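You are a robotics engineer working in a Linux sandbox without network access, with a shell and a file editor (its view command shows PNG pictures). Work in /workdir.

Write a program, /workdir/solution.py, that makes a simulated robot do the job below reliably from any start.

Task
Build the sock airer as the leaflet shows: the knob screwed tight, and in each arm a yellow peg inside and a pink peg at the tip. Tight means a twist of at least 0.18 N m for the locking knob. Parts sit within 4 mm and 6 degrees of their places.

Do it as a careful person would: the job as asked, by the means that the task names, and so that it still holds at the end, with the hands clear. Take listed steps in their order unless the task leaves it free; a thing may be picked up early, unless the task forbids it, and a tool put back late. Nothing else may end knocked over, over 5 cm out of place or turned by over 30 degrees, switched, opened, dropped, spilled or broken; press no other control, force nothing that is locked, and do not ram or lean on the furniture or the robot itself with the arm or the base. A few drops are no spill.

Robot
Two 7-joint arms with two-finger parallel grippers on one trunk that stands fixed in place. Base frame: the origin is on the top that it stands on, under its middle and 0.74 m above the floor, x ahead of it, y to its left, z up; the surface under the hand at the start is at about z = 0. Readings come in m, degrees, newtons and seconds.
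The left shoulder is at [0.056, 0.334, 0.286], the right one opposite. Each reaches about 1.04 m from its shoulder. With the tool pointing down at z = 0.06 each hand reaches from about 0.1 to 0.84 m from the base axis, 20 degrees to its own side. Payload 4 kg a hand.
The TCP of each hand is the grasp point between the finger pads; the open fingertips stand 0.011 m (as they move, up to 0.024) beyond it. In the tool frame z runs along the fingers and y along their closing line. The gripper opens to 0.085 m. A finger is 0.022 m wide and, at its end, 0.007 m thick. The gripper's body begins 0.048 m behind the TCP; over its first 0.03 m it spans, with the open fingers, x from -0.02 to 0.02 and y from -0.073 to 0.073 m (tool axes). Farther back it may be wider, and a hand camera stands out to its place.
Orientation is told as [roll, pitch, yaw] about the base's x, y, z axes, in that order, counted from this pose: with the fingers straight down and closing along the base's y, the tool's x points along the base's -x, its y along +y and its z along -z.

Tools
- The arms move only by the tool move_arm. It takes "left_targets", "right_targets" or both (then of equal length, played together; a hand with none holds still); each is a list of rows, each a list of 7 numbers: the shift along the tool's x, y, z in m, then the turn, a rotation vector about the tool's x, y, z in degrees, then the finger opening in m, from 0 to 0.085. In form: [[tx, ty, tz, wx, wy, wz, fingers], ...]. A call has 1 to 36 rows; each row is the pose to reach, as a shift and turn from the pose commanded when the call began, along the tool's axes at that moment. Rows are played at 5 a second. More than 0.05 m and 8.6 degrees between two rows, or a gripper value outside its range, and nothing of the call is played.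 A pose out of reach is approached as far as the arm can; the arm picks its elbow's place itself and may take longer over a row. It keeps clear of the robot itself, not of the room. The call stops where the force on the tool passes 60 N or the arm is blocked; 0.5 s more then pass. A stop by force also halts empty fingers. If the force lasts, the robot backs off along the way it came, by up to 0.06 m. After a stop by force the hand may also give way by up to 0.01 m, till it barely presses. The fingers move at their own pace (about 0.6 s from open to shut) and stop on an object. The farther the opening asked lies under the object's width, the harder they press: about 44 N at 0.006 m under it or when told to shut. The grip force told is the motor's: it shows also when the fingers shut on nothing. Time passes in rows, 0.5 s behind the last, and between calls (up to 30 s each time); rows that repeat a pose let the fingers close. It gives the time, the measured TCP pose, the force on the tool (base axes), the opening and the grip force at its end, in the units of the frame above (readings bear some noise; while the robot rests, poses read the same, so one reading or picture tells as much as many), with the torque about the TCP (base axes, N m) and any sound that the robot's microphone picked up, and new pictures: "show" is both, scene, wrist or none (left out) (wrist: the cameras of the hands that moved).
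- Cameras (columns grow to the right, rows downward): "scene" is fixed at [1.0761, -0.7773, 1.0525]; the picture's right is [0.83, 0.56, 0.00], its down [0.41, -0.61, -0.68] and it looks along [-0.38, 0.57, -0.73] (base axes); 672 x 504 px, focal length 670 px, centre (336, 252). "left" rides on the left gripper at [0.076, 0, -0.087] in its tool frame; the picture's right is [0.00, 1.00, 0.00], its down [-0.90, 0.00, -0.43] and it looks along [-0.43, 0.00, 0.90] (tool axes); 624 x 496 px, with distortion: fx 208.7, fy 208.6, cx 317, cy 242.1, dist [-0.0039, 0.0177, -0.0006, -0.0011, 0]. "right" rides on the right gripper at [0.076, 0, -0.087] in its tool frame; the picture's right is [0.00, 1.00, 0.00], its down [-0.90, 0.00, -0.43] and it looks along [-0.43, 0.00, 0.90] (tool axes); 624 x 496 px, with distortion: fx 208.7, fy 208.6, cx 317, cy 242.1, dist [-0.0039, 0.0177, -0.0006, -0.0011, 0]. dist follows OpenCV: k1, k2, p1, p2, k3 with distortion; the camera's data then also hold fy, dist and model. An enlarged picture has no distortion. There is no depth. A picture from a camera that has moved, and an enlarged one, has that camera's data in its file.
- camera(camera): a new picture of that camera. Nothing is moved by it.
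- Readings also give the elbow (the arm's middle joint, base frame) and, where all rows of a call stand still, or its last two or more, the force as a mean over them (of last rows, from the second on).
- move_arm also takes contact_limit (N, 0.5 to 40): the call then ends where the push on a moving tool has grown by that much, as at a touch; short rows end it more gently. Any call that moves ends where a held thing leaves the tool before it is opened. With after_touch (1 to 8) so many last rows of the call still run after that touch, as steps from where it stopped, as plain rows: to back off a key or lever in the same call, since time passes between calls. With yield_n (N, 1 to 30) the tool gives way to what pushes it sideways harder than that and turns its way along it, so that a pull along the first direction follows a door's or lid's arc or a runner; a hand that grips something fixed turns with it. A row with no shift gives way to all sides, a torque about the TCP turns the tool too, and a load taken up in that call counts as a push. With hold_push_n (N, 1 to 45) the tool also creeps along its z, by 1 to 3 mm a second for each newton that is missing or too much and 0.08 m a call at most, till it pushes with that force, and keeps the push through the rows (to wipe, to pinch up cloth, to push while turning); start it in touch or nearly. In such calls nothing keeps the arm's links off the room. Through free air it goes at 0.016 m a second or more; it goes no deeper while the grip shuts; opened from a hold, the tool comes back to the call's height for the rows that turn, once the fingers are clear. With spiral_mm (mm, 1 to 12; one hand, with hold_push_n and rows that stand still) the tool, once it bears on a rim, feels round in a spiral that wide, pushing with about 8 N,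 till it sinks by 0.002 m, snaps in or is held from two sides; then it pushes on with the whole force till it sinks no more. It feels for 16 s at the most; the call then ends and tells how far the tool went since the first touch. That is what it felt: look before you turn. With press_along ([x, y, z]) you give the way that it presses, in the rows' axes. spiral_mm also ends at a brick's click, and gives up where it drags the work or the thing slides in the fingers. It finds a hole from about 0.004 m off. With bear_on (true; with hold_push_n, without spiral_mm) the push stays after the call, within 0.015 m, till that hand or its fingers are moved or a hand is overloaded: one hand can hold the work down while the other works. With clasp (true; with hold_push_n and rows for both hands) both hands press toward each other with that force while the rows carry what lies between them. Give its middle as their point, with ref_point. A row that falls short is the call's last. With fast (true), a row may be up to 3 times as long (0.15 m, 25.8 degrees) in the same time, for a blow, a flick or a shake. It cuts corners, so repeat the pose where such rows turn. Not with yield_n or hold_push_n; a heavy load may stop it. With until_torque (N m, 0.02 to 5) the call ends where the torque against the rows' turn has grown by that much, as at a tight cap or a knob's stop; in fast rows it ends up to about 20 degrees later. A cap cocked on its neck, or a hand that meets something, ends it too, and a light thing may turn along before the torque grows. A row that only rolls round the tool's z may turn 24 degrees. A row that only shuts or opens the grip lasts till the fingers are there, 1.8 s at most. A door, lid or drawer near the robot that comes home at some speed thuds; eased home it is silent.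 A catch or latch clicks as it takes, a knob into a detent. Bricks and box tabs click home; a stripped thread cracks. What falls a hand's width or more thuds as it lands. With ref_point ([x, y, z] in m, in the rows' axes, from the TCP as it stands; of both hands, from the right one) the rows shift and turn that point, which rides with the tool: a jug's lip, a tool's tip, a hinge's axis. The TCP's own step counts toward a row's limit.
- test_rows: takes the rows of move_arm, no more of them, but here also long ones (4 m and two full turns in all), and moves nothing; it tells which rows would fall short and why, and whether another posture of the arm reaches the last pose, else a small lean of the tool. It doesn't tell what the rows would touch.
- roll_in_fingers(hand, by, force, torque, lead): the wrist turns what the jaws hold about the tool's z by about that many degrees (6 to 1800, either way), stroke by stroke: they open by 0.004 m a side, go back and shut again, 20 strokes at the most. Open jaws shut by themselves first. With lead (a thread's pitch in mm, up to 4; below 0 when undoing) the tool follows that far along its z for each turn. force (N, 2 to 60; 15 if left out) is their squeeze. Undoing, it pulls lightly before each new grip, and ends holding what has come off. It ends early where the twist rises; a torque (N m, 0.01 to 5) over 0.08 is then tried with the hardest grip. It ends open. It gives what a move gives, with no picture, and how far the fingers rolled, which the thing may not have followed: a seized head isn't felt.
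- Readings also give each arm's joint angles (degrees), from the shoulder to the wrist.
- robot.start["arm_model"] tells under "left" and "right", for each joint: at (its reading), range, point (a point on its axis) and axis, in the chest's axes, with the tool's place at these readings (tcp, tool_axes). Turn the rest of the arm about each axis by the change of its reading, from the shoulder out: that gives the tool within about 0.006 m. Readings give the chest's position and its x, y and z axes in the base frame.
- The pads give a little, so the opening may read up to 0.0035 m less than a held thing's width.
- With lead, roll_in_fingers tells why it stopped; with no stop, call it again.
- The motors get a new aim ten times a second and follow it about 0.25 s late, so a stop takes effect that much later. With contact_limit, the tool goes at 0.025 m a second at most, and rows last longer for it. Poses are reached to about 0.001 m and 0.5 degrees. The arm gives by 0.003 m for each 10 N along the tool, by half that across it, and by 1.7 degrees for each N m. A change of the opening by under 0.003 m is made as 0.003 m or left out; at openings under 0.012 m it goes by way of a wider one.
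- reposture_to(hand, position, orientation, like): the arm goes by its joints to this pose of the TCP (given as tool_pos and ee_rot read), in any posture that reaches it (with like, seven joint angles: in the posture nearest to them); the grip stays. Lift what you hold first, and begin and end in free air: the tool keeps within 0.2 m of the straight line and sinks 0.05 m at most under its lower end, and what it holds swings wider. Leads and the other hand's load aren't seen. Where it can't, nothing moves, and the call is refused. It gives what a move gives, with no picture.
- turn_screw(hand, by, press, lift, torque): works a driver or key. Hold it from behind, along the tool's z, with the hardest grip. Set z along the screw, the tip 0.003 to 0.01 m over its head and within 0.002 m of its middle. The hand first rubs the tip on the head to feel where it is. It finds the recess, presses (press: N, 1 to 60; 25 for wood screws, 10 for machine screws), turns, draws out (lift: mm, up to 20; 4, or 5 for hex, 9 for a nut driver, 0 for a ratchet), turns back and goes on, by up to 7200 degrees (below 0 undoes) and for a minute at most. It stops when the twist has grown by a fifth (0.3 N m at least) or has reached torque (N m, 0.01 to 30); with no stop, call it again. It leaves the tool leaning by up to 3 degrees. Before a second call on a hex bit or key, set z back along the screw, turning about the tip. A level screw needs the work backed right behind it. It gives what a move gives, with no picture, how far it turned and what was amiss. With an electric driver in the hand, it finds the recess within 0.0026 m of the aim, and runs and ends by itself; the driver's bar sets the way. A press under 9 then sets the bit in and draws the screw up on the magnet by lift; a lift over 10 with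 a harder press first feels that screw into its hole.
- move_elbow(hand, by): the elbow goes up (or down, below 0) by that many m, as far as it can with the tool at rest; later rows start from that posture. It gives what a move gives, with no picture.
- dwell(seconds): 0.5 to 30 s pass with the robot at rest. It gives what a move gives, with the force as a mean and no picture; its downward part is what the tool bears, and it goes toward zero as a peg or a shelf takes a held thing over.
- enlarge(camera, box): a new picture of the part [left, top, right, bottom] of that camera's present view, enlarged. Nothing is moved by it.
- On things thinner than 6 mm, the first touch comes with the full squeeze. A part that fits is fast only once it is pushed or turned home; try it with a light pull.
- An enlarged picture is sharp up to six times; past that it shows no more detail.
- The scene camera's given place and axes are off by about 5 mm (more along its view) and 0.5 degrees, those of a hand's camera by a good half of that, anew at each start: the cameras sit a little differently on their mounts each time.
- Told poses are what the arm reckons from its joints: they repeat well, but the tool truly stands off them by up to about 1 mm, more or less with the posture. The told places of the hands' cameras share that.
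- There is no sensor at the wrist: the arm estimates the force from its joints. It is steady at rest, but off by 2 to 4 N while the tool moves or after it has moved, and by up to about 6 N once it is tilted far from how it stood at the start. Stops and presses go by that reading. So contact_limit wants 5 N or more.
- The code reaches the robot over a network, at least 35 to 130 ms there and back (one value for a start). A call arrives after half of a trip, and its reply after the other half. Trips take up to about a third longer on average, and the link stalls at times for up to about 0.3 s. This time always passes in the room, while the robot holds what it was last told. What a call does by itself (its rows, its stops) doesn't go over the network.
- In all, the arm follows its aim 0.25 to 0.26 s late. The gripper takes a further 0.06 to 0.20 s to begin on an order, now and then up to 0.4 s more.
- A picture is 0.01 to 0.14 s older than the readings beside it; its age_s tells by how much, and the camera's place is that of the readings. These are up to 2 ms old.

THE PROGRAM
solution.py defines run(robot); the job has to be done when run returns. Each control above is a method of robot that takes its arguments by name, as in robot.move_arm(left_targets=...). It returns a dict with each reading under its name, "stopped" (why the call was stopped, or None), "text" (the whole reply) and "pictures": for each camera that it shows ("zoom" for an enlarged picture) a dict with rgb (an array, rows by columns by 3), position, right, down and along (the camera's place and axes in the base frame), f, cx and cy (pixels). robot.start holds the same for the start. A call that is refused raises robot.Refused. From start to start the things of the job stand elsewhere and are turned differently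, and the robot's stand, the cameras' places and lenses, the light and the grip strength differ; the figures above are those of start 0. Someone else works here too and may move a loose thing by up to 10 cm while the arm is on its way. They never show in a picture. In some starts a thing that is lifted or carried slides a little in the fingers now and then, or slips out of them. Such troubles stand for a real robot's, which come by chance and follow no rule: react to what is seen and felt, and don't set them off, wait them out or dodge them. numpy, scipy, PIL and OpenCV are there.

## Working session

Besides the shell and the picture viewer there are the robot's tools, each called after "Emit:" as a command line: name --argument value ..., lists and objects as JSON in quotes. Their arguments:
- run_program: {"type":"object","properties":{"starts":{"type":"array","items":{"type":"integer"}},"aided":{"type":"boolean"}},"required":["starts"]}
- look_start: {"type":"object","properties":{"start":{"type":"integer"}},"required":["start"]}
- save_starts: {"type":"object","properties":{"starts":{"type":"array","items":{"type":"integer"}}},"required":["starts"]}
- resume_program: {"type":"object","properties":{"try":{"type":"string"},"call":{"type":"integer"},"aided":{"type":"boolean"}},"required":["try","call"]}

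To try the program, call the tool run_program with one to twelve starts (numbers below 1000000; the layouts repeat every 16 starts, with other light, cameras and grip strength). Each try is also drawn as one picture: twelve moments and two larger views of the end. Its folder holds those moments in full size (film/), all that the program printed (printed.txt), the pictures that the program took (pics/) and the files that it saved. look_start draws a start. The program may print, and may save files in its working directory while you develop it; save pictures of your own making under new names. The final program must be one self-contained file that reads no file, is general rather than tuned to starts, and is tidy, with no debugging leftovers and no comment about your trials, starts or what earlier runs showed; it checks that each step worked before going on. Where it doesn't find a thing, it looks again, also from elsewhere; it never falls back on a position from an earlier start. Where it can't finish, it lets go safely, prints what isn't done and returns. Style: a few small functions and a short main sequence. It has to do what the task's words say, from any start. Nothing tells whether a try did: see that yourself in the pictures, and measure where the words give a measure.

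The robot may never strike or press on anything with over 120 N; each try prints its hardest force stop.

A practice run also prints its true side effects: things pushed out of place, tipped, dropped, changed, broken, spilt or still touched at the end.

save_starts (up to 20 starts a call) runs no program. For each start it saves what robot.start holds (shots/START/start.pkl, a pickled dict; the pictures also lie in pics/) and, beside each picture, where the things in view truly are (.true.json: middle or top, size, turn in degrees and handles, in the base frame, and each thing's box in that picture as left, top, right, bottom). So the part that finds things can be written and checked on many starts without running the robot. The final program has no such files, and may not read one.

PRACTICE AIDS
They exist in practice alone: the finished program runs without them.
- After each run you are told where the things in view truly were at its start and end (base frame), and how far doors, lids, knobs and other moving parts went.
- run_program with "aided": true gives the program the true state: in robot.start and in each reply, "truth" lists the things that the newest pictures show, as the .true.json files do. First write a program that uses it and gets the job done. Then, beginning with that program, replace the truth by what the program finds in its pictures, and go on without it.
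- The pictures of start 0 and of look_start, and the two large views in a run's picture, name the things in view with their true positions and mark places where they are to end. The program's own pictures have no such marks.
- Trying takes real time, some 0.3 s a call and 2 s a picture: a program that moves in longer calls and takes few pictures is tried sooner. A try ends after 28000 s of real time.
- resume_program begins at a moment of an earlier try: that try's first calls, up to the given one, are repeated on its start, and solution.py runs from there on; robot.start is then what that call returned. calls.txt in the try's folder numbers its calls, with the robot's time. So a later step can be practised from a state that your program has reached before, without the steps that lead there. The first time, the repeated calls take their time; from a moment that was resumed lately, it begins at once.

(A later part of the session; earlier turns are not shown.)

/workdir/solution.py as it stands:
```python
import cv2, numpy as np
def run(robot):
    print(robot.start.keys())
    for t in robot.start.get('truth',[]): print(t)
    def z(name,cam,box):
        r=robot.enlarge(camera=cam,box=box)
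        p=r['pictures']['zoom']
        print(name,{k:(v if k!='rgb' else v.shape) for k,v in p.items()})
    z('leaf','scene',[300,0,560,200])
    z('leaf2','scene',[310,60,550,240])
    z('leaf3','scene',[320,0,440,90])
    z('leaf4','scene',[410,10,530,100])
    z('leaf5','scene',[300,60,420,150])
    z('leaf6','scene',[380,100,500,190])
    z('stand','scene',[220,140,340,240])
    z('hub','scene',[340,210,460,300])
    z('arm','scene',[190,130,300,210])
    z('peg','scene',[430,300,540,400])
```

Emit:
run_program --starts '[12]' --aided true

```text
start 12: the program ran to its end; ended at 1 s after 10 calls; force stops 0; side effects: none; picture: runs/002_start12/film.png
truly, at the start (base frame, m): airer stand middle [0.505, -0.126, 0.077], turned 137.0 degrees; airer hub middle [0.452, 0.119, 0.017], turned -126.0 degrees; airer arm middle [0.636, -0.363, 0.023], turned 99.0 degrees; yellow sock peg middle [0.615, 0.129, 0.029], turned 90.0 degrees; pink sock peg middle [0.615, 0.173, 0.029], turned 90.0 degrees; airer arm middle [0.591, -0.37, 0.023], turned 99.0 degrees; yellow sock peg middle [0.615, 0.217, 0.029], turned 90.0 degrees; pink sock peg middle [0.607, 0.372, 0.024], turned -70.0 degrees; airer arm middle [0.546, -0.377, 0.023], turned 99.0 degrees; yellow sock peg middle [0.57, 0.173, 0.029], turned 90.0 degrees; pink sock peg middle [0.57, 0.129, 0.029], turned 90.0 degrees; airer arm middle [0.502, -0.254, 0.01], turned 4.0 degrees; yellow sock peg middle [0.556, 0.369, 0.024], turned -77.0 degrees; pink sock peg middle [0.57, 0.217, 0.029], turned 90.0 degrees; airer arm middle [0.455, -0.392, 0.023], turned 99.0 degrees; yellow sock peg middle [0.523, 0.096, 0.028], turned 121.0 degrees
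truly, at the end (base frame, m): airer stand middle [0.505, -0.126, 0.077], turned 137.0 degrees; airer hub middle [0.452, 0.119, 0.017], turned -126.0 degrees; airer arm middle [0.636, -0.363, 0.023], turned 99.0 degrees; yellow sock peg middle [0.615, 0.129, 0.029], turned 90.0 degrees; pink sock peg middle [0.615, 0.173, 0.029], turned 90.0 degrees; airer arm middle [0.591, -0.37, 0.023], turned 99.0 degrees; yellow sock peg middle [0.615, 0.217, 0.029], turned 90.0 degrees; pink sock peg middle [0.607, 0.372, 0.024], turned -70.0 degrees; airer arm middle [0.546, -0.377, 0.023], turned 99.0 degrees; yellow sock peg middle [0.57, 0.173, 0.029], turned 90.0 degrees; pink sock peg middle [0.57, 0.129, 0.029], turned 90.0 degrees; airer arm middle [0.502, -0.254, 0.01], turned 4.0 degrees; yellow sock peg middle [0.556, 0.369, 0.024], turned -77.0 degrees; pink sock peg middle [0.57, 0.217, 0.029], turned 90.0 degrees; airer arm middle [0.455, -0.392, 0.023], turned 99.0 degrees; yellow sock peg middle [0.523, 0.096, 0.028], turned 121.0 degrees
, -0.5092]), 'along': array([-0.3976, -0.3182, -0.8606]), 'f': 1454.6, 'cx': 99.1, 'cy': 635.0, 'age_s': 0.059, 'rgb': (504, 672, 3)}
leaf2 {'position': array([0.9624, 0.382 , 0.9334]), 'right': array([-0.6248,  0.7808,  0.    ]), 'down': array([ 0.672 ,  0.5378, -0.5092]), 'along': array([-0.3976, -0.3182, -0.8606]), 'f': 1616.3, 'cx': 72.8, 'cy': 537.6, 'age_s': 0.119, 'rgb': (504, 672, 3)}
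leaf3 {'position': array([0.9624, 0.382 , 0.9334]), 'right': array([-0.6248,  0.7808,  0.    ]), 'down': array([ 0.672 ,  0.5378, -0.5092]), 'along': array([-0.3976, -0.3182, -0.8606]), 'f': 3232.5, 'cx': 89.6, 'cy': 1411.2, 'age_s': 0.123, 'rgb': (504, 672, 3)}
leaf4 {'position': array([0.9624, 0.382 , 0.9334]), 'right': array([-0.6248,  0.7808,  0.    ]), 'down': array([ 0.672 ,  0.5378, -0.5092]), 'along': array([-0.3976, -0.3182, -0.8606]), 'f': 3232.5, 'cx': -414.4, 'cy': 1355.2, 'age_s': 0.116, 'rgb': (504, 672, 3)}
leaf5 {'position': array([0.9624, 0.382 , 0.9334]), 'right': array([-0.6248,  0.7808,  0.    ]), 'down': array([ 0.672 ,  0.5378, -0.5092]), 'along': array([-0.3976, -0.3182, -0.8606]), 'f': 3232.5, 'cx': 201.6, 'cy': 1075.2, 'age_s': 0.119, 'rgb': (504, 672, 3)}
leaf6 {'position': array([0.9624, 0.382 , 0.9334]), 'right': array([-0.6248,  0.7808,  0.    ]), 'down': array([ 0.672 ,  0.5378, -0.5092]), 'along': array([-0.3976, -0.3182, -0.8606]), 'f': 3232.5, 'cx': -246.4, 'cy': 851.2, 'age_s': 0.113, 'rgb': (504, 672, 3)}
stand {'position': array([0.9624, 0.382 , 0.9334]), 'right': array([-0.6248,  0.7808,  0.    ]), 'down': array([ 0.672 ,  0.5378, -0.5092]), 'along': array([-0.3976, -0.3182, -0.8606]), 'f': 2909.3, 'cx': 618.2, 'cy': 564.5, 'age_s': 0.116, 'rgb': (504, 672, 3)}
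hub {'position': array([0.9624, 0.382 , 0.9334]), 'right': array([-0.6248,  0.7808,  0.    ]), 'down': array([ 0.672 ,  0.5378, -0.5092]), 'along': array([-0.3976, -0.3182, -0.8606]), 'f': 3232.5, 'cx': -22.4, 'cy': 235.2, 'age_s': 0.109, 'rgb': (504, 672, 3)}
arm {'position': array([0.9624, 0.382 , 0.9334]), 'right': array([-0.6248,  0.7808,  0.    ]), 'down': array([ 0.672 ,  0.5378, -0.5092]), 'along': array([-0.3976, -0.3182, -0.8606]), 'f': 3526.4, 'cx': 891.9, 'cy': 752.9, 'age_s': 0.103, 'rgb': (504, 672, 3)}
peg {'position': array([0.9624, 0.382 , 0.9334]), 'right': array([-0.6248,  0.7808,  0.    ]), 'down': array([ 0.672 ,  0.5378, -0.5092]), 'along': array([-0.3976, -0.3182, -0.8606]), 'f': 2909.3, 'cx': -415.0, 'cy': -241.9, 'age_s': 0.106, 'rgb': (504, 672, 3)}
```

```bash
cd /workdir; ls runs/002_start12 runs/002_start12/pics; cat runs/002_start12/printed.txt | head -30 | cut -c1-300; cat > mont.py <<'E'
import sys,cv2,numpy as np
# usage: mont.py out cols scale files...
out,cols,sc=sys.argv[1],int(sys.argv[2]),float(sys.argv[3])
ims=[]
for f in sys.argv[4:]:
    im=cv2.imread(f); im=cv2.resize(im,None,fx=sc,fy=sc,interpolation=cv2.INTER_AREA if sc<1 else cv2.INTER_CUBIC)
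    cv2.putText(im,f.split('/')[-1][:-4],(4,14),0,0.45,(0,0,255),1); ims.append(im)
H=max(i.shape[0] for i in ims);W=max(i.shape[1] for i in ims)
rows=(len(ims)+cols-1)//cols
M=np.zeros((rows*H,cols*W,3),np.uint8)
for k,i in enumerate(ims): M[k//cols*H:k//cols*H+i.shape[0],k%cols*W:k%cols*W+i.shape[1]]=i
cv2.imwrite(out,M)
E
python3 mont.py tmp/a.png 2 1 runs/002_start12/pics/00[3-6]*zoom*.png;  python3 mont.py tmp/b.png 2 1 runs/002_start12/pics/00[7-9]*zoom*.png runs/002_start12/pics/010*zoom*.png
```

```text
runs/002_start12:
calls.txt
film
film.png
pics
printed.txt
solution.py

runs/002_start12/pics:
000_left.json
000_left.png
000_right.json
000_right.png
000_scene.json
000_scene.png
001_zoom.json
001_zoom.png
002_zoom.json
002_zoom.png
003_zoom.json
003_zoom.png
004_zoom.json
004_zoom.png
005_zoom.json
005_zoom.png
006_zoom.json
006_zoom.png
007_zoom.json
007_zoom.png
008_zoom.json
008_zoom.png
009_zoom.json
009_zoom.png
010_zoom.json
010_zoom.png
dict_keys(['stopped', 'text', 'time', 'left_tool_pos', 'left_ee_rot', 'left_wrist_force', 'left_moment', 'left_opening', 'left_grasp_force', 'left_joint angles', 'left_elbow', 'right_tool_pos', 'right_ee_rot', 'right_wrist_force', 'right_moment', 'right_opening', 'right_grasp_force', 'right_joint an
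{'name': 'airer stand', 'centre': [0.505, -0.126, 0.077], 'size': [0.16, 0.16, 0.154], 'yaw': 137.0, 'tilt': 0, 'foot_top_z': [0.0, 0.155]}
{'name': 'airer hub', 'centre': [0.452, 0.119, 0.017], 'size': [0.062, 0.061, 0.026], 'yaw': -126.0, 'tilt': 0, 'foot_top_z': [0.004, 0.03]}
{'name': 'airer arm', 'centre': [0.636, -0.363, 0.023], 'size': [0.113, 0.019, 0.031], 'yaw': 99.0, 'tilt': 0, 'foot_top_z': [0.007, 0.038]}
{'name': 'yellow sock peg', 'centre': [0.615, 0.129, 0.029], 'size': [0.021, 0.012, 0.048], 'yaw': 90.0, 'tilt': 0, 'foot_top_z': [0.005, 0.053]}
{'name': 'pink sock peg', 'centre': [0.615, 0.173, 0.029], 'size': [0.021, 0.012, 0.048], 'yaw': 90.0, 'tilt': 0, 'foot_top_z': [0.005, 0.053]}
{'name': 'airer arm', 'centre': [0.591, -0.37, 0.023], 'size': [0.113, 0.019, 0.031], 'yaw': 99.0, 'tilt': 0, 'foot_top_z': [0.007, 0.038]}
{'name': 'yellow sock peg', 'centre': [0.615, 0.217, 0.029], 'size': [0.021, 0.012, 0.048], 'yaw': 90.0, 'tilt': 0, 'foot_top_z': [0.005, 0.053]}
{'name': 'pink sock peg', 'centre': [0.607, 0.372, 0.024], 'size': [0.021, 0.012, 0.048], 'yaw': -70.0, 'tilt': 0, 'foot_top_z': [0.0, 0.048]}
{'name': 'airer arm', 'centre': [0.546, -0.377, 0.023], 'size': [0.113, 0.019, 0.031], 'yaw': 99.0, 'tilt': 0, 'foot_top_z': [0.007, 0.038]}
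{'name': 'yellow sock peg', 'centre': [0.57, 0.173, 0.029], 'size': [0.021, 0.012, 0.048], 'yaw': 90.0, 'tilt': 0, 'foot_top_z': [0.005, 0.053]}
{'name': 'pink sock peg', 'centre': [0.57, 0.129, 0.029], 'size': [0.021, 0.012, 0.048], 'yaw': 90.0, 'tilt': 0, 'foot_top_z': [0.005, 0.053]}
{'name': 'airer arm', 'centre': [0.502, -0.254, 0.01], 'size': [0.113, 0.019, 0.031], 'yaw': 4.0, 'tilt': 90, 'foot_top_z': [0.0, 0.019]}
{'name': 'yellow sock peg', 'centre': [0.556, 0.369, 0.024], 'size': [0.021, 0.012, 0.048], 'yaw': -77.0, 'tilt': 0, 'foot_top_z': [0.0, 0.048]}
{'name': 'pink sock peg', 'centre': [0.57, 0.217, 0.029], 'size': [0.021, 0.012, 0.048], 'yaw': 90.0, 'tilt': 0, 'foot_top_z': [0.005, 0.053]}
{'name': 'airer arm', 'centre': [0.455, -0.392, 0.023], 'size': [0.113, 0.019, 0.031], 'yaw': 99.0, 'tilt': 0, 'foot_top_z': [0.007, 0.038]}
{'name': 'yellow sock peg', 'centre': [0.523, 0.096, 0.028], 'size': [0.021, 0.012, 0.048], 'yaw': 121.0, 'tilt': 5, 'foot_top_z': [0.003, 0.053]}
leaf {'position': array([0.9624, 0.382 , 0.9334]), 'right': array([-0.6248,  0.7808,  0.    ]), 'down': array([ 0.672 ,  0.5378, -0.5092]), 'along': array([-0.3976, -0.3182, -0.8606]), 'f': 1454.6, 'cx': 99.1, 'cy': 635.0, 'age_s': 0.059, 'rgb': (504, 672, 3)}
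leaf2 {'position': array([0.9624, 0.382 , 0.9334]), 'right': array([-0.6248,  0.7808,  0.    ]), 'down': array([ 0.672 ,  0.5378, -0.5092]), 'along': array([-0.3976, -0.3182, -0.8606]), 'f': 1616.3, 'cx': 72.8, 'cy': 537.6, 'age_s': 0.119, 'rgb': (504, 672, 3)}
leaf3 {'position': array([0.9624, 0.382 , 0.9334]), 'right': array([-0.6248,  0.7808,  0.    ]), 'down': array([ 0.672 ,  0.5378, -0.5092]), 'along': array([-0.3976, -0.3182, -0.8606]), 'f': 3232.5, 'cx': 89.6, 'cy': 1411.2, 'age_s': 0.123, 'rgb': (504, 672, 3)}
leaf4 {'position': array([0.9624, 0.382 , 0.9334]), 'right': array([-0.6248,  0.7808,  0.    ]), 'down': array([ 0.672 ,  0.5378, -0.5092]), 'along': array([-0.3976, -0.3182, -0.8606]), 'f': 3232.5, 'cx': -414.4, 'cy': 1355.2, 'age_s': 0.116, 'rgb': (504, 672, 3)}
leaf5 {'position': array([0.9624, 0.382 , 0.9334]), 'right': array([-0.6248,  0.7808,  0.    ]), 'down': array([ 0.672 ,  0.5378, -0.5092]), 'along': array([-0.3976, -0.3182, -0.8606]), 'f': 3232.5, 'cx': 201.6, 'cy': 1075.2, 'age_s': 0.119, 'rgb': (504, 672, 3)}
leaf6 {'position': array([0.9624, 0.382 , 0.9334]), 'right': array([-0.6248,  0.7808,  0.    ]), 'down': array([ 0.672 ,  0.5378, -0.5092]), 'along': array([-0.3976, -0.3182, -0.8606]), 'f': 3232.5, 'cx': -246.4, 'cy': 851.2, 'age_s': 0.113, 'rgb': (504, 672, 3)}
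stand {'position': array([0.9624, 0.382 , 0.9334]), 'right': array([-0.6248,  0.7808,  0.    ]), 'down': array([ 0.672 ,  0.5378, -0.5092]), 'along': array([-0.3976, -0.3182, -0.8606]), 'f': 2909.3, 'cx': 618.2, 'cy': 564.5, 'age_s': 0.116, 'rgb': (504, 672, 3)}
hub {'position': array([0.9624, 0.382 , 0.9334]), 'right': array([-0.6248,  0.7808,  0.    ]), 'down': array([ 0.672 ,  0.5378, -0.5092]), 'along': array([-0.3976, -0.3182, -0.8606]), 'f': 3232.5, 'cx': -22.4, 'cy': 235.2, 'age_s': 0.109, 'rgb': (504, 672, 3)}
arm {'position': array([0.9624, 0.382 , 0.9334]), 'right': array([-0.6248,  0.7808,  0.    ]), 'down': array([ 0.672 ,  0.5378, -0.5092]), 'along': array([-0.3976, -0.3182, -0.8606]), 'f': 3526.4, 'cx': 891.9, 'cy': 752.9, 'age_s': 0.103, 'rgb': (504, 672, 3)}
peg {'position': array([0.9624, 0.382 , 0.9334]), 'right': array([-0.6248,  0.7808,  0.    ]), 'down': array([ 0.672 ,  0.5378, -0.5092]), 'along': array([-0.3976, -0.3182, -0.8606]), 'f': 2909.3, 'cx': -415.0, 'cy': -241.9, 'age_s': 0.106, 'rgb': (504, 672, 3)}
```

View /workdir/tmp/a.png

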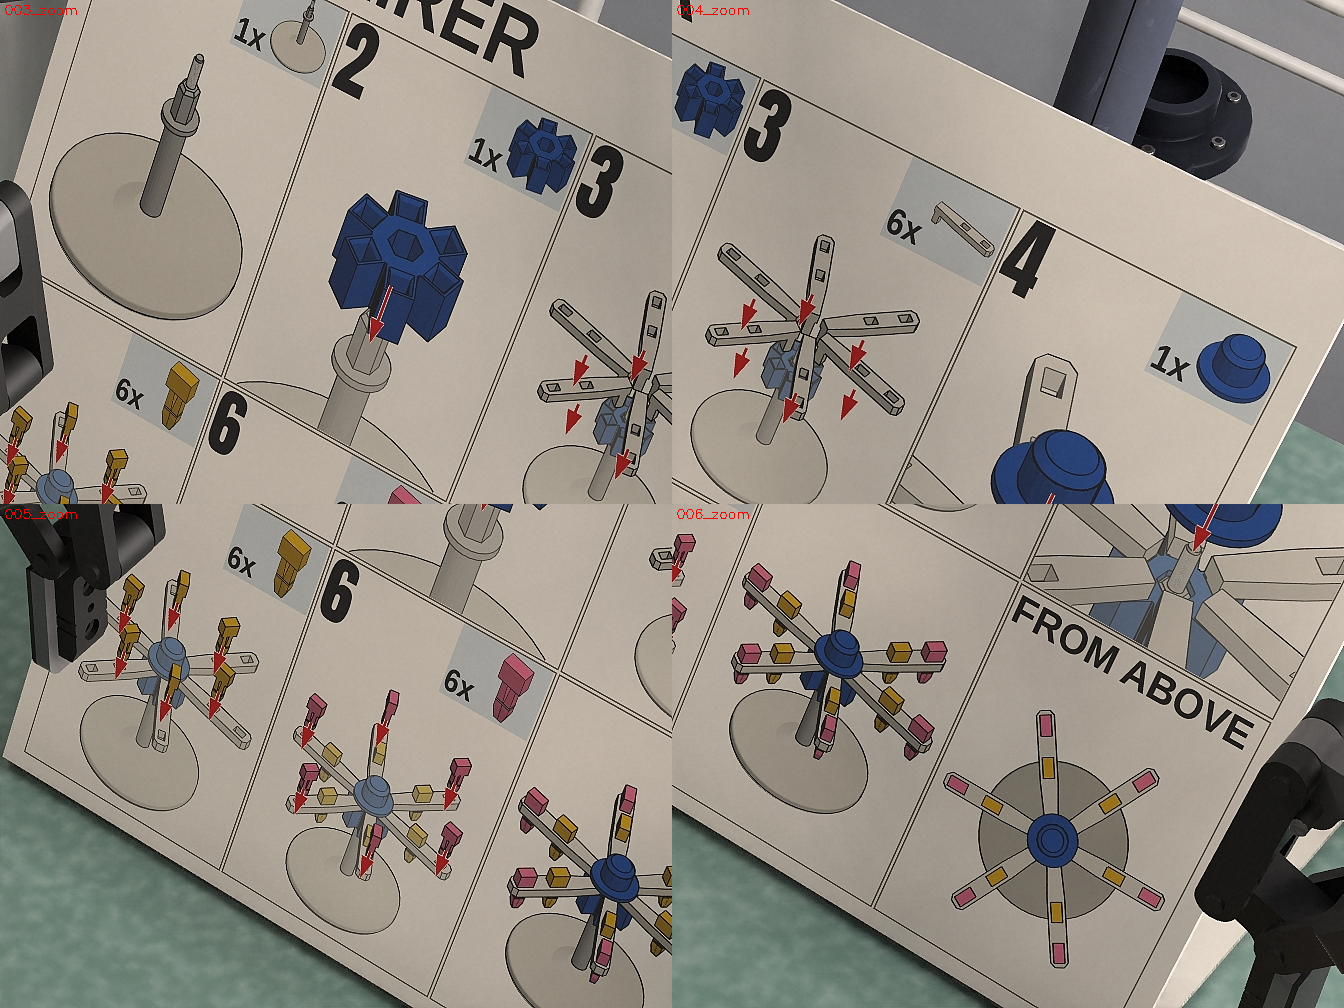

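View /workdir/tmp/b.png

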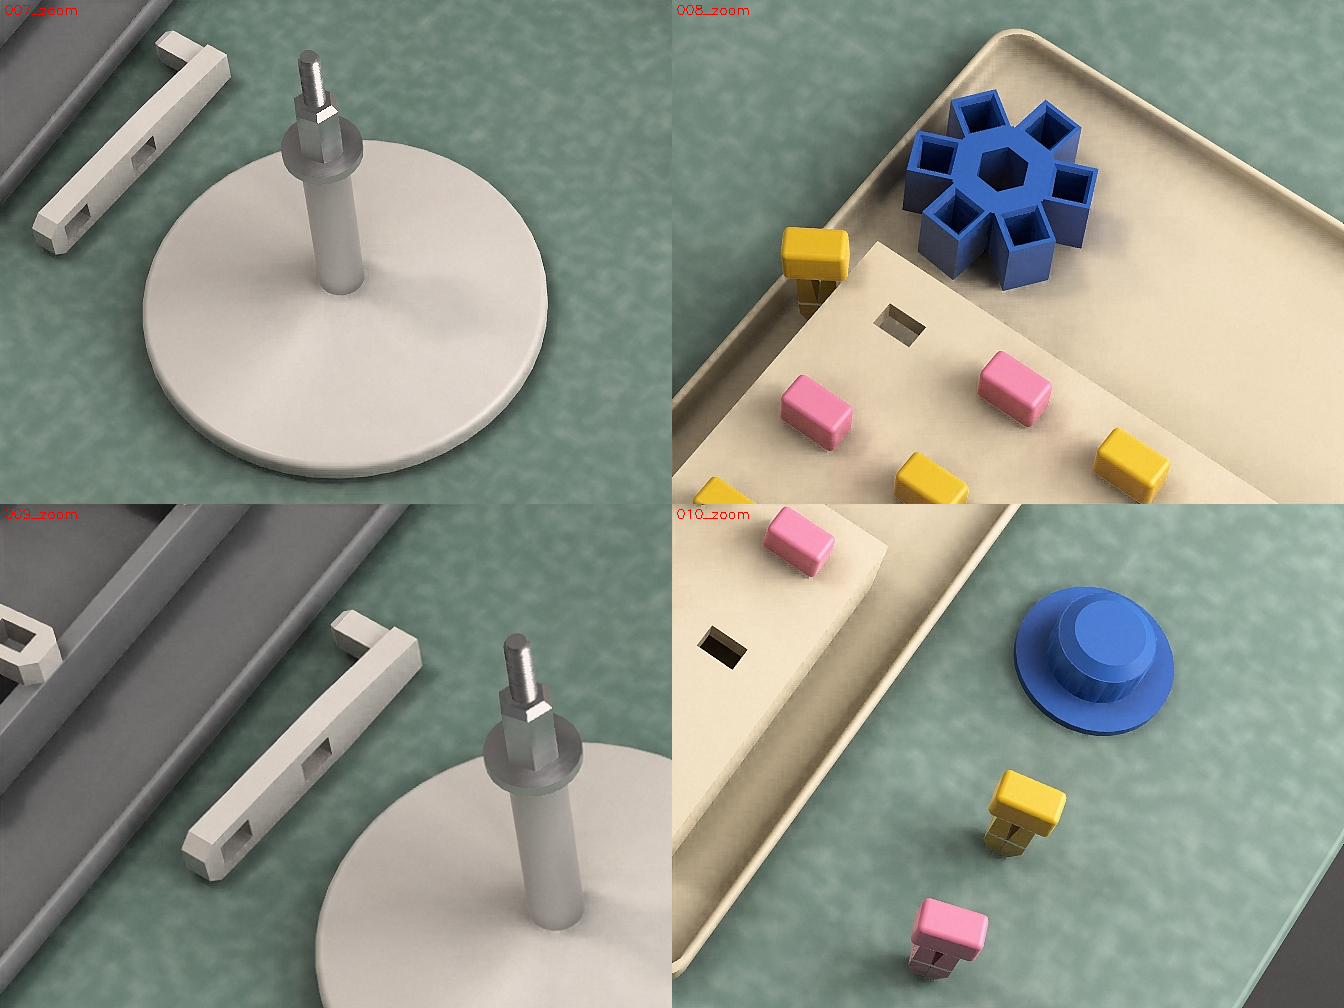

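```bash
cd /workdir; python3 -c "
import cv2,numpy as np
S=[1,2,3,4,5,6,7,8,10,11,13,14]
ims=[cv2.imread(f'shots/{s}/pics/000_right.png')[:350] for s in S]
for im,s in zip(ims,S): cv2.putText(im,str(s),(10,30),0,1,(0,0,255),2)
cv2.imwrite('tmp/a.png',np.vstack([np.hstack(ims[k:k+3]) for k in range(0,12,3)]))
import pickle
for s in [0,12,15]+S:
    d=pickle.load(open(f'shots/{s}/start.pkl','rb'))
    p=d['pictures']
    print(s,d['left_tool_pos'],d['left_ee_rot'],d['right_tool_pos'],d['right_ee_rot'],d['left_joint angles'],d['right_joint angles'],p['left']['f'],p['right']['f'],p['right']['cx'],p['right']['cy'],p['scene']['position'],d['arm_model']['left']['point'][0],d['chest position'])
"
```

```text
0 [0.4527, 0.3012, 0.3305] [-0.1, 0.0, 0.0] [0.4551, -0.0644, 0.2612] [0.0, 0.0, 0.0] [-44.8, 28.0, -76.2, 87.6, 27.1, 85.7, 148.1] [19.4, 26.8, -22.5, 82.4, 10.4, 72.9, 137.3] 208.7 208.7 317.0 242.1 [ 1.0761 -0.7773  1.0525] [0.06, 0.33, -0.1283] [0.0001, 0.0, 0.2858]
12 [0.4571, 0.2944, 0.2934] [-0.1, -0.1, 0.0] [0.4409, -0.1327, 0.2918] [-0.1, 0.0, 0.2] [-43.0, 31.2, -76.0, 92.1, 30.6, 80.9, 143.9] [2.0, 21.4, -36.2, 87.3, 12.9, 75.5, 140.6] 208.7 208.7 317.0 242.1 [0.9624 0.382  0.9334] [0.06, 0.33, -0.1283] [-0.0001, -0.0001, 0.2858]
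15 [0.4562, 0.2951, 0.3107] [0.0, 0.0, -0.1] [0.4358, -0.1486, 0.3544] [0.1, -0.2, -0.1] [-42.0, 27.4, -71.6, 89.8, 26.1, 81.8, 148.7] [0.0, 17.6, -36.1, 80.4, 10.4, 85.1, 144.4] 208.7 208.7 317.0 242.1 [ 0.8068 -0.7527  0.7452] [0.06, 0.33, -0.1283] [0.0001, -0.0001, 0.2857]
1 [0.3855, 0.2504, 0.3309] [0.1, 0.1, -0.1] [0.536, -0.0925, 0.272] [0.1, -0.1, 0.1] [-47.7, 33.1, -98.6, 96.6, 32.6, 89.3, 127.1] [9.7, 35.6, -31.9, 68.4, 18.2, 80.6, 140.5] 208.7 208.7 317.0 242.1 [ 0.9301 -0.7196  0.6716] [0.06, 0.33, -0.1283] [0.0, 0.0001, 0.2859]
2 [0.4064, 0.2142, 0.2812] [0.0, 0.0, -0.1] [0.4942, -0.2258, 0.2718] [0.1, -0.1, -0.1] [-36.0, 30.6, -82.6, 99.2, 31.0, 78.4, 127.8] [-24.4, 33.5, -63.1, 86.3, 30.2, 78.6, 139.2] 208.7 208.7 317.0 242.1 [ 0.6621 -0.8356  0.6615] [0.06, 0.33, -0.1283] [0.0, 0.0001, 0.2856]
3 [0.3772, 0.2635, 0.3554] [0.0, -0.1, 0.0] [0.4548, -0.07, 0.2548] [0.0, -0.1, -0.1] [112.4, -17.6, 81.6, 97.6, 17.5, 85.3, 147.3] [18.8, 26.6, -22.4, 83.9, 10.4, 71.4, 137.6] 208.7 208.7 317.0 242.1 [0.8059 0.5711 0.8104] [0.06, 0.33, -0.1283] [-0.0001, -0.0, 0.2858]
4 [0.4015, 0.2241, 0.3023] [0.0, 0.0, 0.0] [0.456, -0.0625, 0.2746] [0.0, 0.0, -0.1] [-4.5, 9.2, -25.2, 98.4, 4.1, 73.3, 158.5] [19.9, 26.4, -22.0, 80.4, 9.9, 75.1, 137.5] 208.7 208.7 317.0 242.1 [0.8854 0.6721 0.7544] [0.06, 0.33, -0.1283] [0.0002, -0.0002, 0.2857]
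5 [0.4672, 0.2778, 0.2617] [-0.1, -0.1, -0.1] [0.4445, -0.1165, 0.3022] [0.0, 0.0, 0.1] [-26.2, 22.8, -46.8, 94.5, 17.4, 70.2, 155.8] [5.2, 22.3, -34.9, 83.9, 12.8, 77.8, 139.2] 208.7 208.7 317.0 242.1 [ 0.8992 -0.6274  0.8373] [0.06, 0.33, -0.1283] [-0.0001, 0.0, 0.2856]
6 [0.5138, 0.4043, 0.2666] [0.0, 0.0, 0.0] [0.4394, -0.136, 0.3165] [-0.1, 0.1, -0.1] [14.5, 24.5, 36.0, 86.8, -14.8, 73.5, -156.8] [-0.3, 20.7, -39.3, 84.2, 13.2, 79.8, 140.4] 208.7 208.7 317.0 242.1 [ 0.9591 -0.4708  0.8839] [0.06, 0.33, -0.1283] [0.0001, -0.0001, 0.2857]
7 [0.4401, 0.4238, 0.2483] [0.0, 0.0, 0.0] [0.3754, -0.0249, 0.2865] [0.0, 0.0, 0.0] [1.7, 15.0, 20.0, 101.1, -5.6, 64.9, -160.0] [40.5, 19.1, -4.7, 87.1, 1.6, 73.8, 134.6] 208.7 208.7 317.0 242.1 [ 1.0468 -0.2942  0.8195] [0.06, 0.33, -0.1283] [-0.0002, -0.0002, 0.2858]
8 [0.4588, 0.4274, 0.2692] [0.0, 0.0, 0.0] [0.3756, -0.0243, 0.2925] [0.0, 0.0, 0.0] [29.2, 23.1, 61.1, 96.1, -20.9, 73.4, -143.8] [40.6, 19.0, -4.7, 86.2, 1.6, 74.9, 134.6] 208.7 208.7 317.0 242.1 [ 1.0048 -0.1336  0.8952] [0.06, 0.33, -0.1283] [0.0001, 0.0001, 0.2858]
10 [0.4751, 0.2636, 0.3429] [0.0, -0.1, -0.1] [0.4474, -0.1053, 0.2545] [0.0, 0.0, 0.0] [-31.4, 26.1, -63.7, 81.0, 23.3, 86.9, 149.0] [9.3, 24.7, -30.5, 88.7, 13.0, 70.1, 138.0] 208.7 208.7 317.0 242.1 [ 1.0926 -0.7553  1.1063] [0.06, 0.33, -0.1283] [0.0, 0.0001, 0.2859]
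11 [0.4169, 0.1932, 0.3515] [0.0, -0.1, -0.2] [0.4207, -0.1854, 0.3435] [0.0, 0.0, 0.0] [-6.9, 12.3, -34.9, 86.8, 7.1, 83.1, 151.9] [15.1, 10.9, -8.1, 87.6, 1.6, 81.5, 156.7] 208.7 208.7 317.0 242.1 [ 0.8255 -0.8341  0.6572] [0.06, 0.33, -0.1283] [-0.0001, 0.0001, 0.2859]
13 [0.4953, 0.5137, 0.3266] [0.1, 0.1, 0.1] [0.3756, -0.0149, 0.2466] [0.0, 0.0, 0.2] [6.6, 26.7, 48.8, 75.8, -19.7, 86.1, -139.7] [42.5, 21.8, -3.3, 90.7, 1.4, 67.5, 134.1] 208.7 208.7 317.0 242.1 [ 1.0597 -0.3933  0.651 ] [0.06, 0.33, -0.1283] [0.0, -0.0, 0.2858]
14 [0.5087, 0.5367, 0.2588] [0.0, 0.0, 0.0] [0.3732, -0.0456, 0.3244] [0.1, 0.1, 0.0] [-4.6, 29.2, 33.1, 80.4, -16.0, 75.0, -141.6] [37.0, 16.0, -6.7, 84.5, 1.8, 79.6, 136.1] 208.7 208.7 317.0 242.1 [ 1.0329 -0.1081  0.9373] [0.06, 0.33, -0.1283] [-0.0001, 0.0001, 0.2858]
```

View /workdir/tmp/a.png

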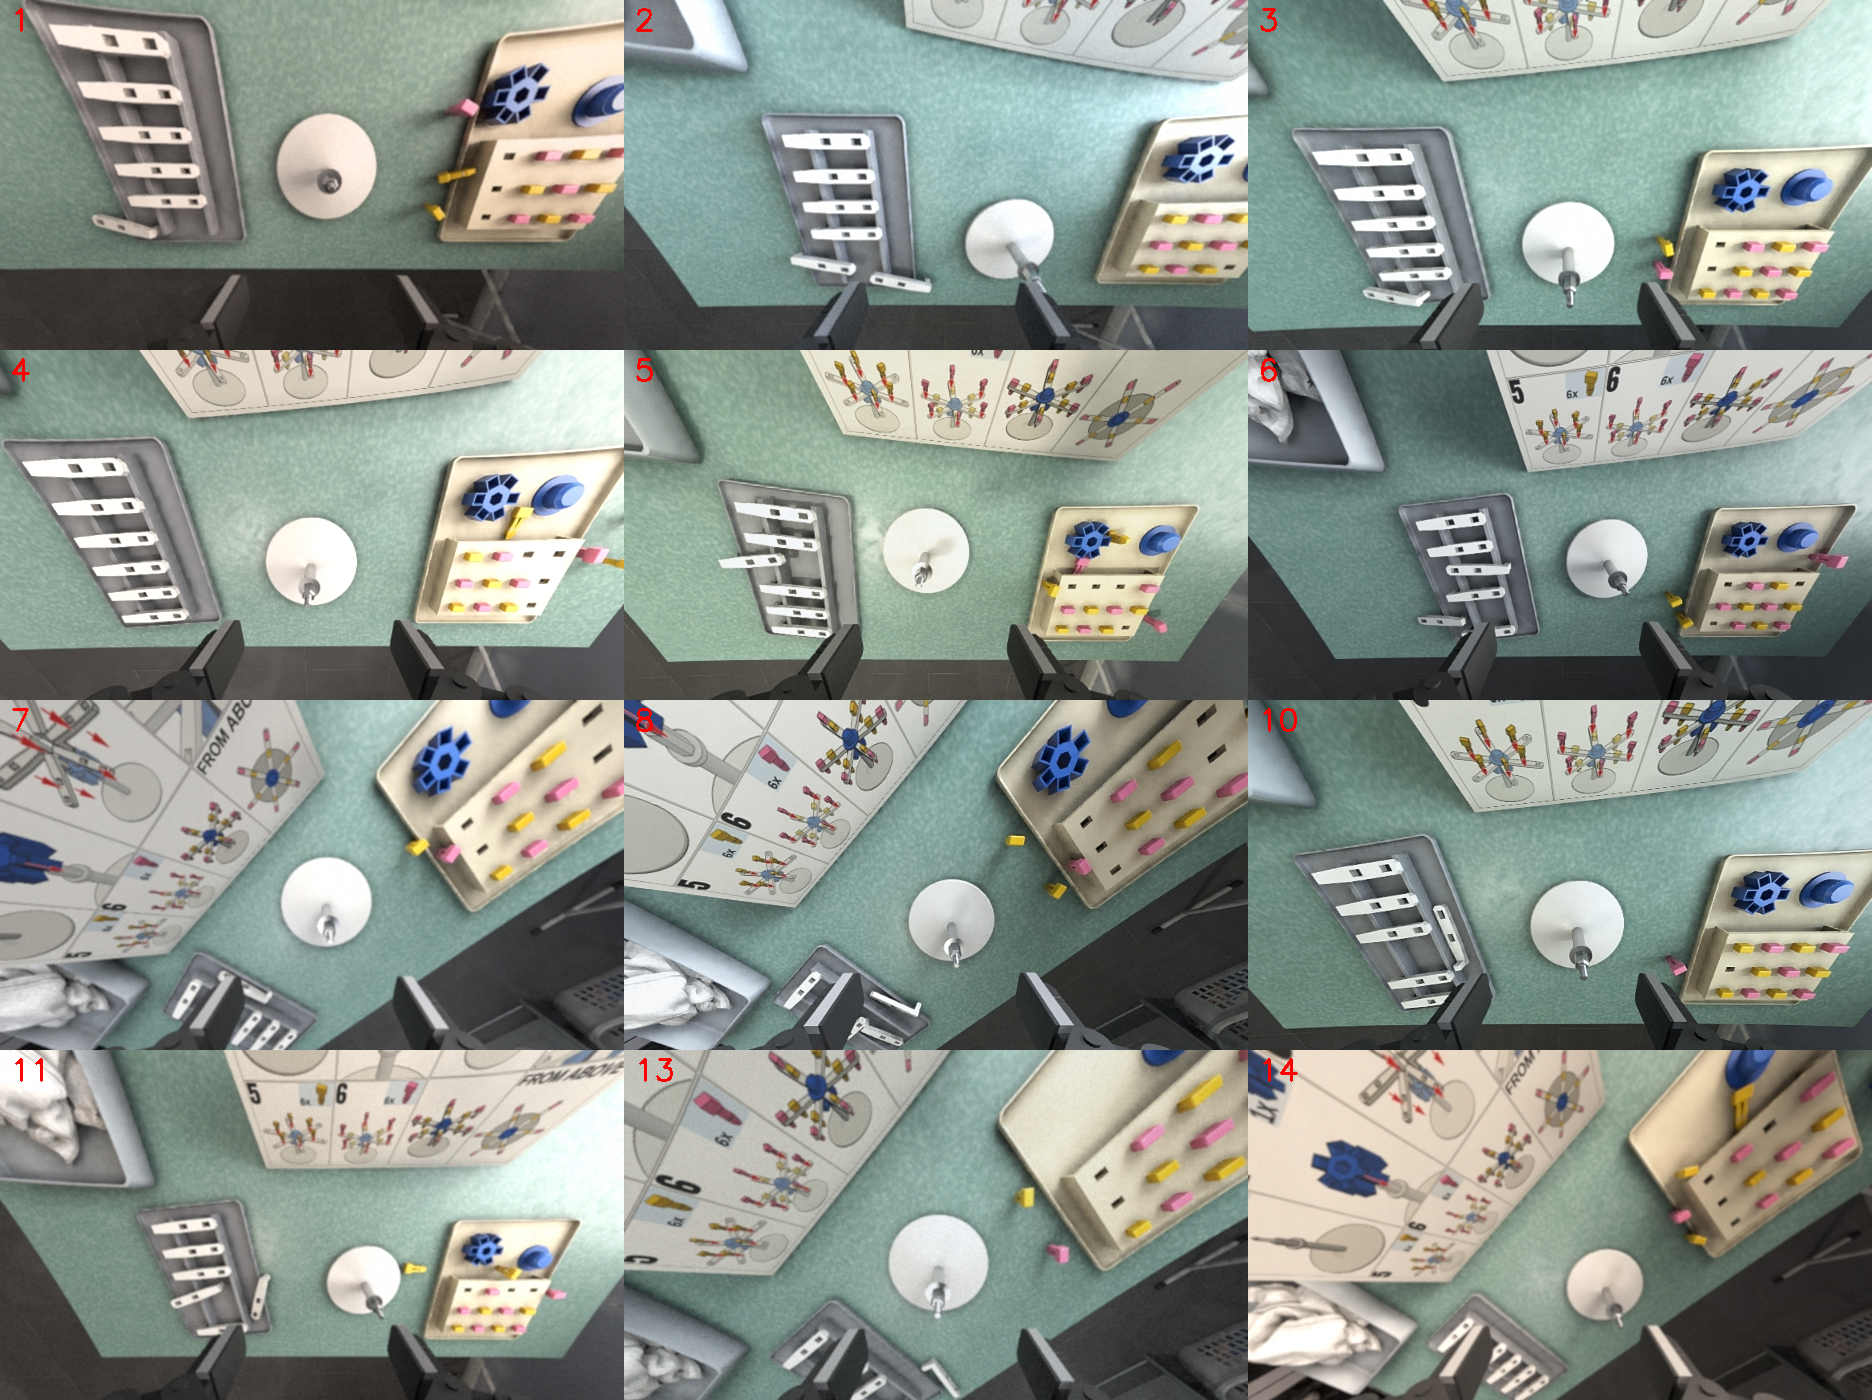

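```bash
mkdir -p /workdir/exp; cd /workdir; cat > exp/base.py <<'E'
import cv2, numpy as np, pickle, time
from scipy.spatial.transform import Rotation as Rot
R0=np.diag([-1.,1,-1])
def pose(p,R=np.eye(3)):
    T=np.eye(4);T[:3,:3]=R;T[:3,3]=p;return T
def tool(p,yaw=0,pitch=0,roll=0):
    # pitch about tool y, roll about tool x after yaw
    return pose(p,Rot.from_euler('z',yaw,degrees=True).as_matrix()@R0@Rot.from_euler('YX',[pitch,roll],degrees=True).as_matrix())
class B:
    def __init__(s,robot):
        s.r=robot;s.st=dict(robot.start);s.open={h:robot.start[h+'_opening'] for h in('left','right')};s.log=[]
        s.open={h:min(v,0.085) for h,v in s.open.items()}
    def T(s,h): return pose(s.st[h+'_tool_pos'],Rot.from_euler('xyz',s.st[h+'_ee_rot'],degrees=True).as_matrix()@R0)
    def call(s,name,**k):
        t=time.time()
        r=getattr(s.r,name)(**k); s.st.update({a:b for a,b in r.items() if a!='pictures'}); s.dt=time.time()-t; return r
    def move(s,h,T,op=None,hold=0,step=0.045,astep=8,**k):
        if op is not None: s.open[h]=op
        D=np.linalg.inv(s.T(h))@T; w=Rot.from_matrix(D[:3,:3]).as_rotvec(degrees=True); t=D[:3,3]
        n=int(max(1,np.ceil(np.linalg.norm(t)/step),np.ceil(np.linalg.norm(w)/astep)))
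        rows=[[*(t*i/n),*(w*i/n),s.open[h]] for i in range(1,n+1)]; rows+= [rows[-1]]*hold
        r=s.call('move_arm',**{h+'_targets':[[float(x) for x in a] for a in rows]},**k)
        E=np.linalg.inv(T)@s.T(h)
        print('move',h,np.round(T[:3,3],3),'err',np.round(s.T(h)[:3,3]-T[:3,3],4)*1000,np.round(Rot.from_matrix(E[:3,:3]).as_rotvec(degrees=True),2),'q',s.st[h+'_joint angles'],'F',s.st[h+'_wrist_force'],'op',s.st[h+'_opening'],r['stopped'],'t',s.st['time'],round(s.dt,1))
        return r
    def snap(s,h,tag,P=None,rad=None):
        if P is None:
            r=s.call('camera',camera=h); p=r['pictures'][h]
        else:
            c=s.cam(h); q=c[1].T@(np.array(P)-c[0]); f,cx,cy=s.K(h); u=f*q[0]/q[2]+cx; v=f*q[1]/q[2]+cy; a=f*rad/q[2]
            W,H=(672,504) if h=='scene' else (624,496)
            b=a*H/W
            u=np.clip(u,a,W-a); v=np.clip(v,b,H-b)
            r=s.call('enlarge',camera=h,box=[int(u-a),int(v-b),int(u+a),int(v+b)]); p=r['pictures']['zoom']
        print('snap',tag,p['f'],p['rgb'].shape,round(s.dt,1))
        s.log.append(dict(tag=tag,cam=h,pic=p,st={k:v for k,v in s.st.items() if k not in('pictures','arm_model')}))
        return p
    def K(s,h):
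        return (208.7,317,242.1) if h!='scene' else (s.r.start['pictures']['scene']['f'],336,252)
    def cam(s,h):
        if h=='scene':
            p=s.r.start['pictures']['scene']; return p['position'],np.c_[p['right'],p['down'],p['along']]
        T=s.T(h); return T[:3,:3]@[0.076,0,-0.087]+T[:3,3], T[:3,:3]@np.array([[0,1,0],[-.903,0,-.43],[-.43,0,.903]]).T
    def aim(s,P,dist,yaw,pitch=0,off=12):
        # tool pose whose camera sees P at that distance, `off` degrees above the image centre
        T=tool([0,0,0],yaw,pitch); a=np.radians(25.4-off)
        d=T[:3,:3]@[-np.sin(a),0,np.cos(a)]
        T[:3,3]=np.array(P)-d*dist-T[:3,:3]@[0.076,0,-0.087]; return T
    def save(s): pickle.dump(s.log,open('log.pkl','wb'))
E
cat > exp/e1.py <<'E'
def run(robot):
    b=B(robot)
    S=[0.505,-0.126,0.125]
    for yaw in (0,-60,-120,-180,-240):
        T=b.aim(S,0.19,yaw,0,-8); T[2,3]=max(T[2,3],0.21)
        b.move('right',T)
        b.snap('right',f'stand{yaw}',S,0.05)
        if yaw in(0,-120): b.snap('right',f'standw{yaw}',[0.505,-0.126,0.05],0.14)
    b.move('right',tool([0.52,-0.3,0.25],-180))
    A=[0.591,-0.37,0.03]
    for yaw in (-180,-90,0):
        b.move('right',b.aim(A,0.17,yaw,0,0)); b.snap('right',f'arm{yaw}',A,0.075)
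    b.snap('right','tray')
    A=[0.502,-0.254,0.01]
    b.move('right',tool([0.52,-0.3,0.2],0))
    for yaw,o in ((0,15),(-90,0),(-180,15)):
        b.move('right',b.aim(A,0.23,yaw,0,o)); b.snap('right',f'side{yaw}',A,0.075)
    b.move('right',tool([0.45,-0.35,0.25],-90))
    H=[0.452,0.119,0.02]
    for yaw,o in ((0,20),(60,0),(120,0)):
        b.move('left',b.aim(H,0.19,yaw,0,o)); b.snap('left',f'hub{yaw}',H,0.05)
    P=[0.58,0.37,0.025]
    for yaw in (120,60,0):
        b.move('left',b.aim(P,0.18,yaw,0,-5)); b.snap('left',f'peg{yaw}',P,0.05); b.snap('left',f'w{yaw}')
    b.move('left',tool([0.5,0.35,0.15],0))
    for op in (0.085,0.05,0.03,0.012,0.0):
        b.move('left',b.T('left'),op,hold=4); b.snap('left',f'f{op}');b.snap('scene',f'fs{op}',b.T('left')[:3,3]+[0,0,0.05],0.13)
    b.save()
    print(robot.test_rows(left_targets=[[0.5,0,0,0,0,0,0.05]]))
    print(robot.test_rows(left_targets=[[0.0,0,0,0,0,90,0.05],[0.0,0,0,0,0,170,0.05]]))
E
cat exp/base.py exp/e1.py > solution.py
```

```text
(no output)
```

Emit:
run_program --starts '[12]'

```text
start 12: the program ran to its end; ended at 55 s after 61 calls; force stops 0; side effects: none; picture: runs/003_start12/film.png
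truly, at the start (base frame, m): airer stand middle [0.505, -0.126, 0.077], turned 137.0 degrees; airer hub middle [0.452, 0.119, 0.017], turned -126.0 degrees; airer arm middle [0.636, -0.363, 0.023], turned 99.0 degrees; yellow sock peg middle [0.615, 0.129, 0.029], turned 90.0 degrees; pink sock peg middle [0.615, 0.173, 0.029], turned 90.0 degrees; airer arm middle [0.591, -0.37, 0.023], turned 99.0 degrees; yellow sock peg middle [0.615, 0.217, 0.029], turned 90.0 degrees; pink sock peg middle [0.607, 0.372, 0.024], turned -70.0 degrees; airer arm middle [0.546, -0.377, 0.023], turned 99.0 degrees; yellow sock peg middle [0.57, 0.173, 0.029], turned 90.0 degrees; pink sock peg middle [0.57, 0.129, 0.029], turned 90.0 degrees; airer arm middle [0.502, -0.254, 0.01], turned 4.0 degrees; yellow sock peg middle [0.556, 0.369, 0.024], turned -77.0 degrees; pink sock peg middle [0.57, 0.217, 0.029], turned 90.0 degrees; airer arm middle [0.455, -0.392, 0.023], turned 99.0 degrees; yellow sock peg middle [0.523, 0.096, 0.028], turned 121.0 degrees
truly, at the end (base frame, m): airer stand middle [0.505, -0.126, 0.077], turned 137.0 degrees; airer hub middle [0.452, 0.119, 0.017], turned -126.0 degrees; airer arm middle [0.636, -0.363, 0.023], turned 99.0 degrees; yellow sock peg middle [0.615, 0.129, 0.029], turned 90.0 degrees; pink sock peg middle [0.615, 0.173, 0.029], turned 90.0 degrees; airer arm middle [0.591, -0.37, 0.023], turned 99.0 degrees; yellow sock peg middle [0.615, 0.217, 0.029], turned 90.0 degrees; pink sock peg middle [0.607, 0.372, 0.024], turned -70.0 degrees; airer arm middle [0.546, -0.377, 0.023], turned 99.0 degrees; yellow sock peg middle [0.57, 0.173, 0.029], turned 90.0 degrees; pink sock peg middle [0.57, 0.129, 0.029], turned 90.0 degrees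; airer arm middle [0.502, -0.254, 0.01], turned 4.0 degrees; yellow sock peg middle [0.556, 0.369, 0.024], turned -77.0 degrees; pink sock peg middle [0.57, 0.217, 0.029], turned 90.0 degrees; airer arm middle [0.455, -0.392, 0.023], turned 99.0 degrees; yellow sock peg middle [0.523, 0.096, 0.028], turned 121.0 degrees
357 0.093] err [ 0.1 -0.6  0. ] [-0.1 -0.2 -0. ] q [-26.1, 47.8, -40.7, 88.8, 35.5, 56.9, 94.8] F [-0.8, 0.5, 0.4] op 0.0851 None t 42.1 1.6
snap peg60 1121.8 (497, 624, 3) 0.6
snap w60 208.7 (496, 624, 3) 0.6
move left [0.565 0.37  0.093] err [-0.4  0.6  0.6] [-0.1 -0.3  0.2] q [-34.9, 53.1, -55.5, 90.3, 48.0, 62.6, 147.1] F [-0.4, -0.5, 0.9] op 0.0851 None t 44.4 1.7
snap peg0 1121.8 (497, 624, 3) 0.7
snap w0 208.7 (496, 624, 3) 0.6
move left [0.5  0.35 0.15] err [ 0.  -0.4  0.2] [ 0.   0.  -0.1] q [-39.7, 43.0, -61.2, 99.9, 42.0, 63.3, 144.5] F [0.0, -0.2, 0.6] op 0.0851 None t 45.5 0.7
move left [0.5  0.35 0.15] err [ 0.3  0.  -0.2] [ 0.   0.3 -0.2] q [-39.4, 43.2, -61.0, 99.5, 41.9, 63.6, 144.4] F [-0.7, -0.3, 0.9] op 0.0851 None t 47.0 1.1
snap f0.085 208.7 (496, 624, 3) 0.6
snap fs0.085 2123.5 (504, 672, 3) 0.5
move left [0.5  0.35 0.15] err [0. 0. 0.] [-0.1 -0.  -0. ] q [-39.4, 43.2, -61.0, 99.5, 41.9, 63.6, 144.4] F [-0.6, -0.4, 0.9] op 0.0505 None t 49.1 1.4
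snap f0.05 208.7 (496, 624, 3) 0.6
snap fs0.05 2123.5 (504, 672, 3) 0.5
move left [0.5  0.35 0.15] err [0. 0. 0.] [ 0.1 -0.   0. ] q [-39.4, 43.2, -61.0, 99.6, 41.9, 63.6, 144.4] F [-0.7, -0.4, 0.9] op 0.0304 None t 51.0 1.2
snap f0.03 208.7 (496, 624, 3) 0.7
snap fs0.03 2123.5 (504, 672, 3) 0.4
move left [0.5  0.35 0.15] err [0. 0. 0.] [ 0. -0.  0.] q [-39.4, 43.2, -61.0, 99.5, 41.9, 63.6, 144.4] F [-0.6, -0.3, 0.9] op 0.0125 None t 52.9 1.2
snap f0.012 208.7 (496, 624, 3) 0.6
snap fs0.012 2123.5 (504, 672, 3) 0.4
move left [0.5  0.35 0.15] err [0. 0. 0.] [-0.1 -0.  -0. ] q [-39.4, 43.2, -61.0, 99.6, 41.9, 63.6, 144.4] F [-0.7, -0.3, 0.7] op 0.0 None t 55.0 1.5
snap f0.0 208.7 (496, 624, 3) 0.6
snap fs0.0 2123.5 (504, 672, 3) 0.4
{'stopped': None, 'text': "left hand would fall short: row 1 (row 1: the arm would meet the robot's body; short by 0.22 m and 0.0 degrees; no clear posture reaches the last pose from here)", 'left hand would fall short': "row 1 (row 1: the arm would meet the robot's body; short by 0.22 m and 0.0 degrees; no clear posture reaches the last pose from here)", 'pictures': {}}
{'stopped': None, 'text': 'left hand would fall short: row 1, 2 (row 1: joint 6, 7 at its end (1 is at the shoulder); short by 0.001 m and 30.0 degrees; another posture of the arm reaches the last pose)', 'left hand would fall short': 'row 1, 2 (row 1: joint 6, 7 at its end (1 is at the shoulder); short by 0.001 m and 30.0 degrees; another posture of the arm reaches the last pose)', 'pictures': {}}
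```

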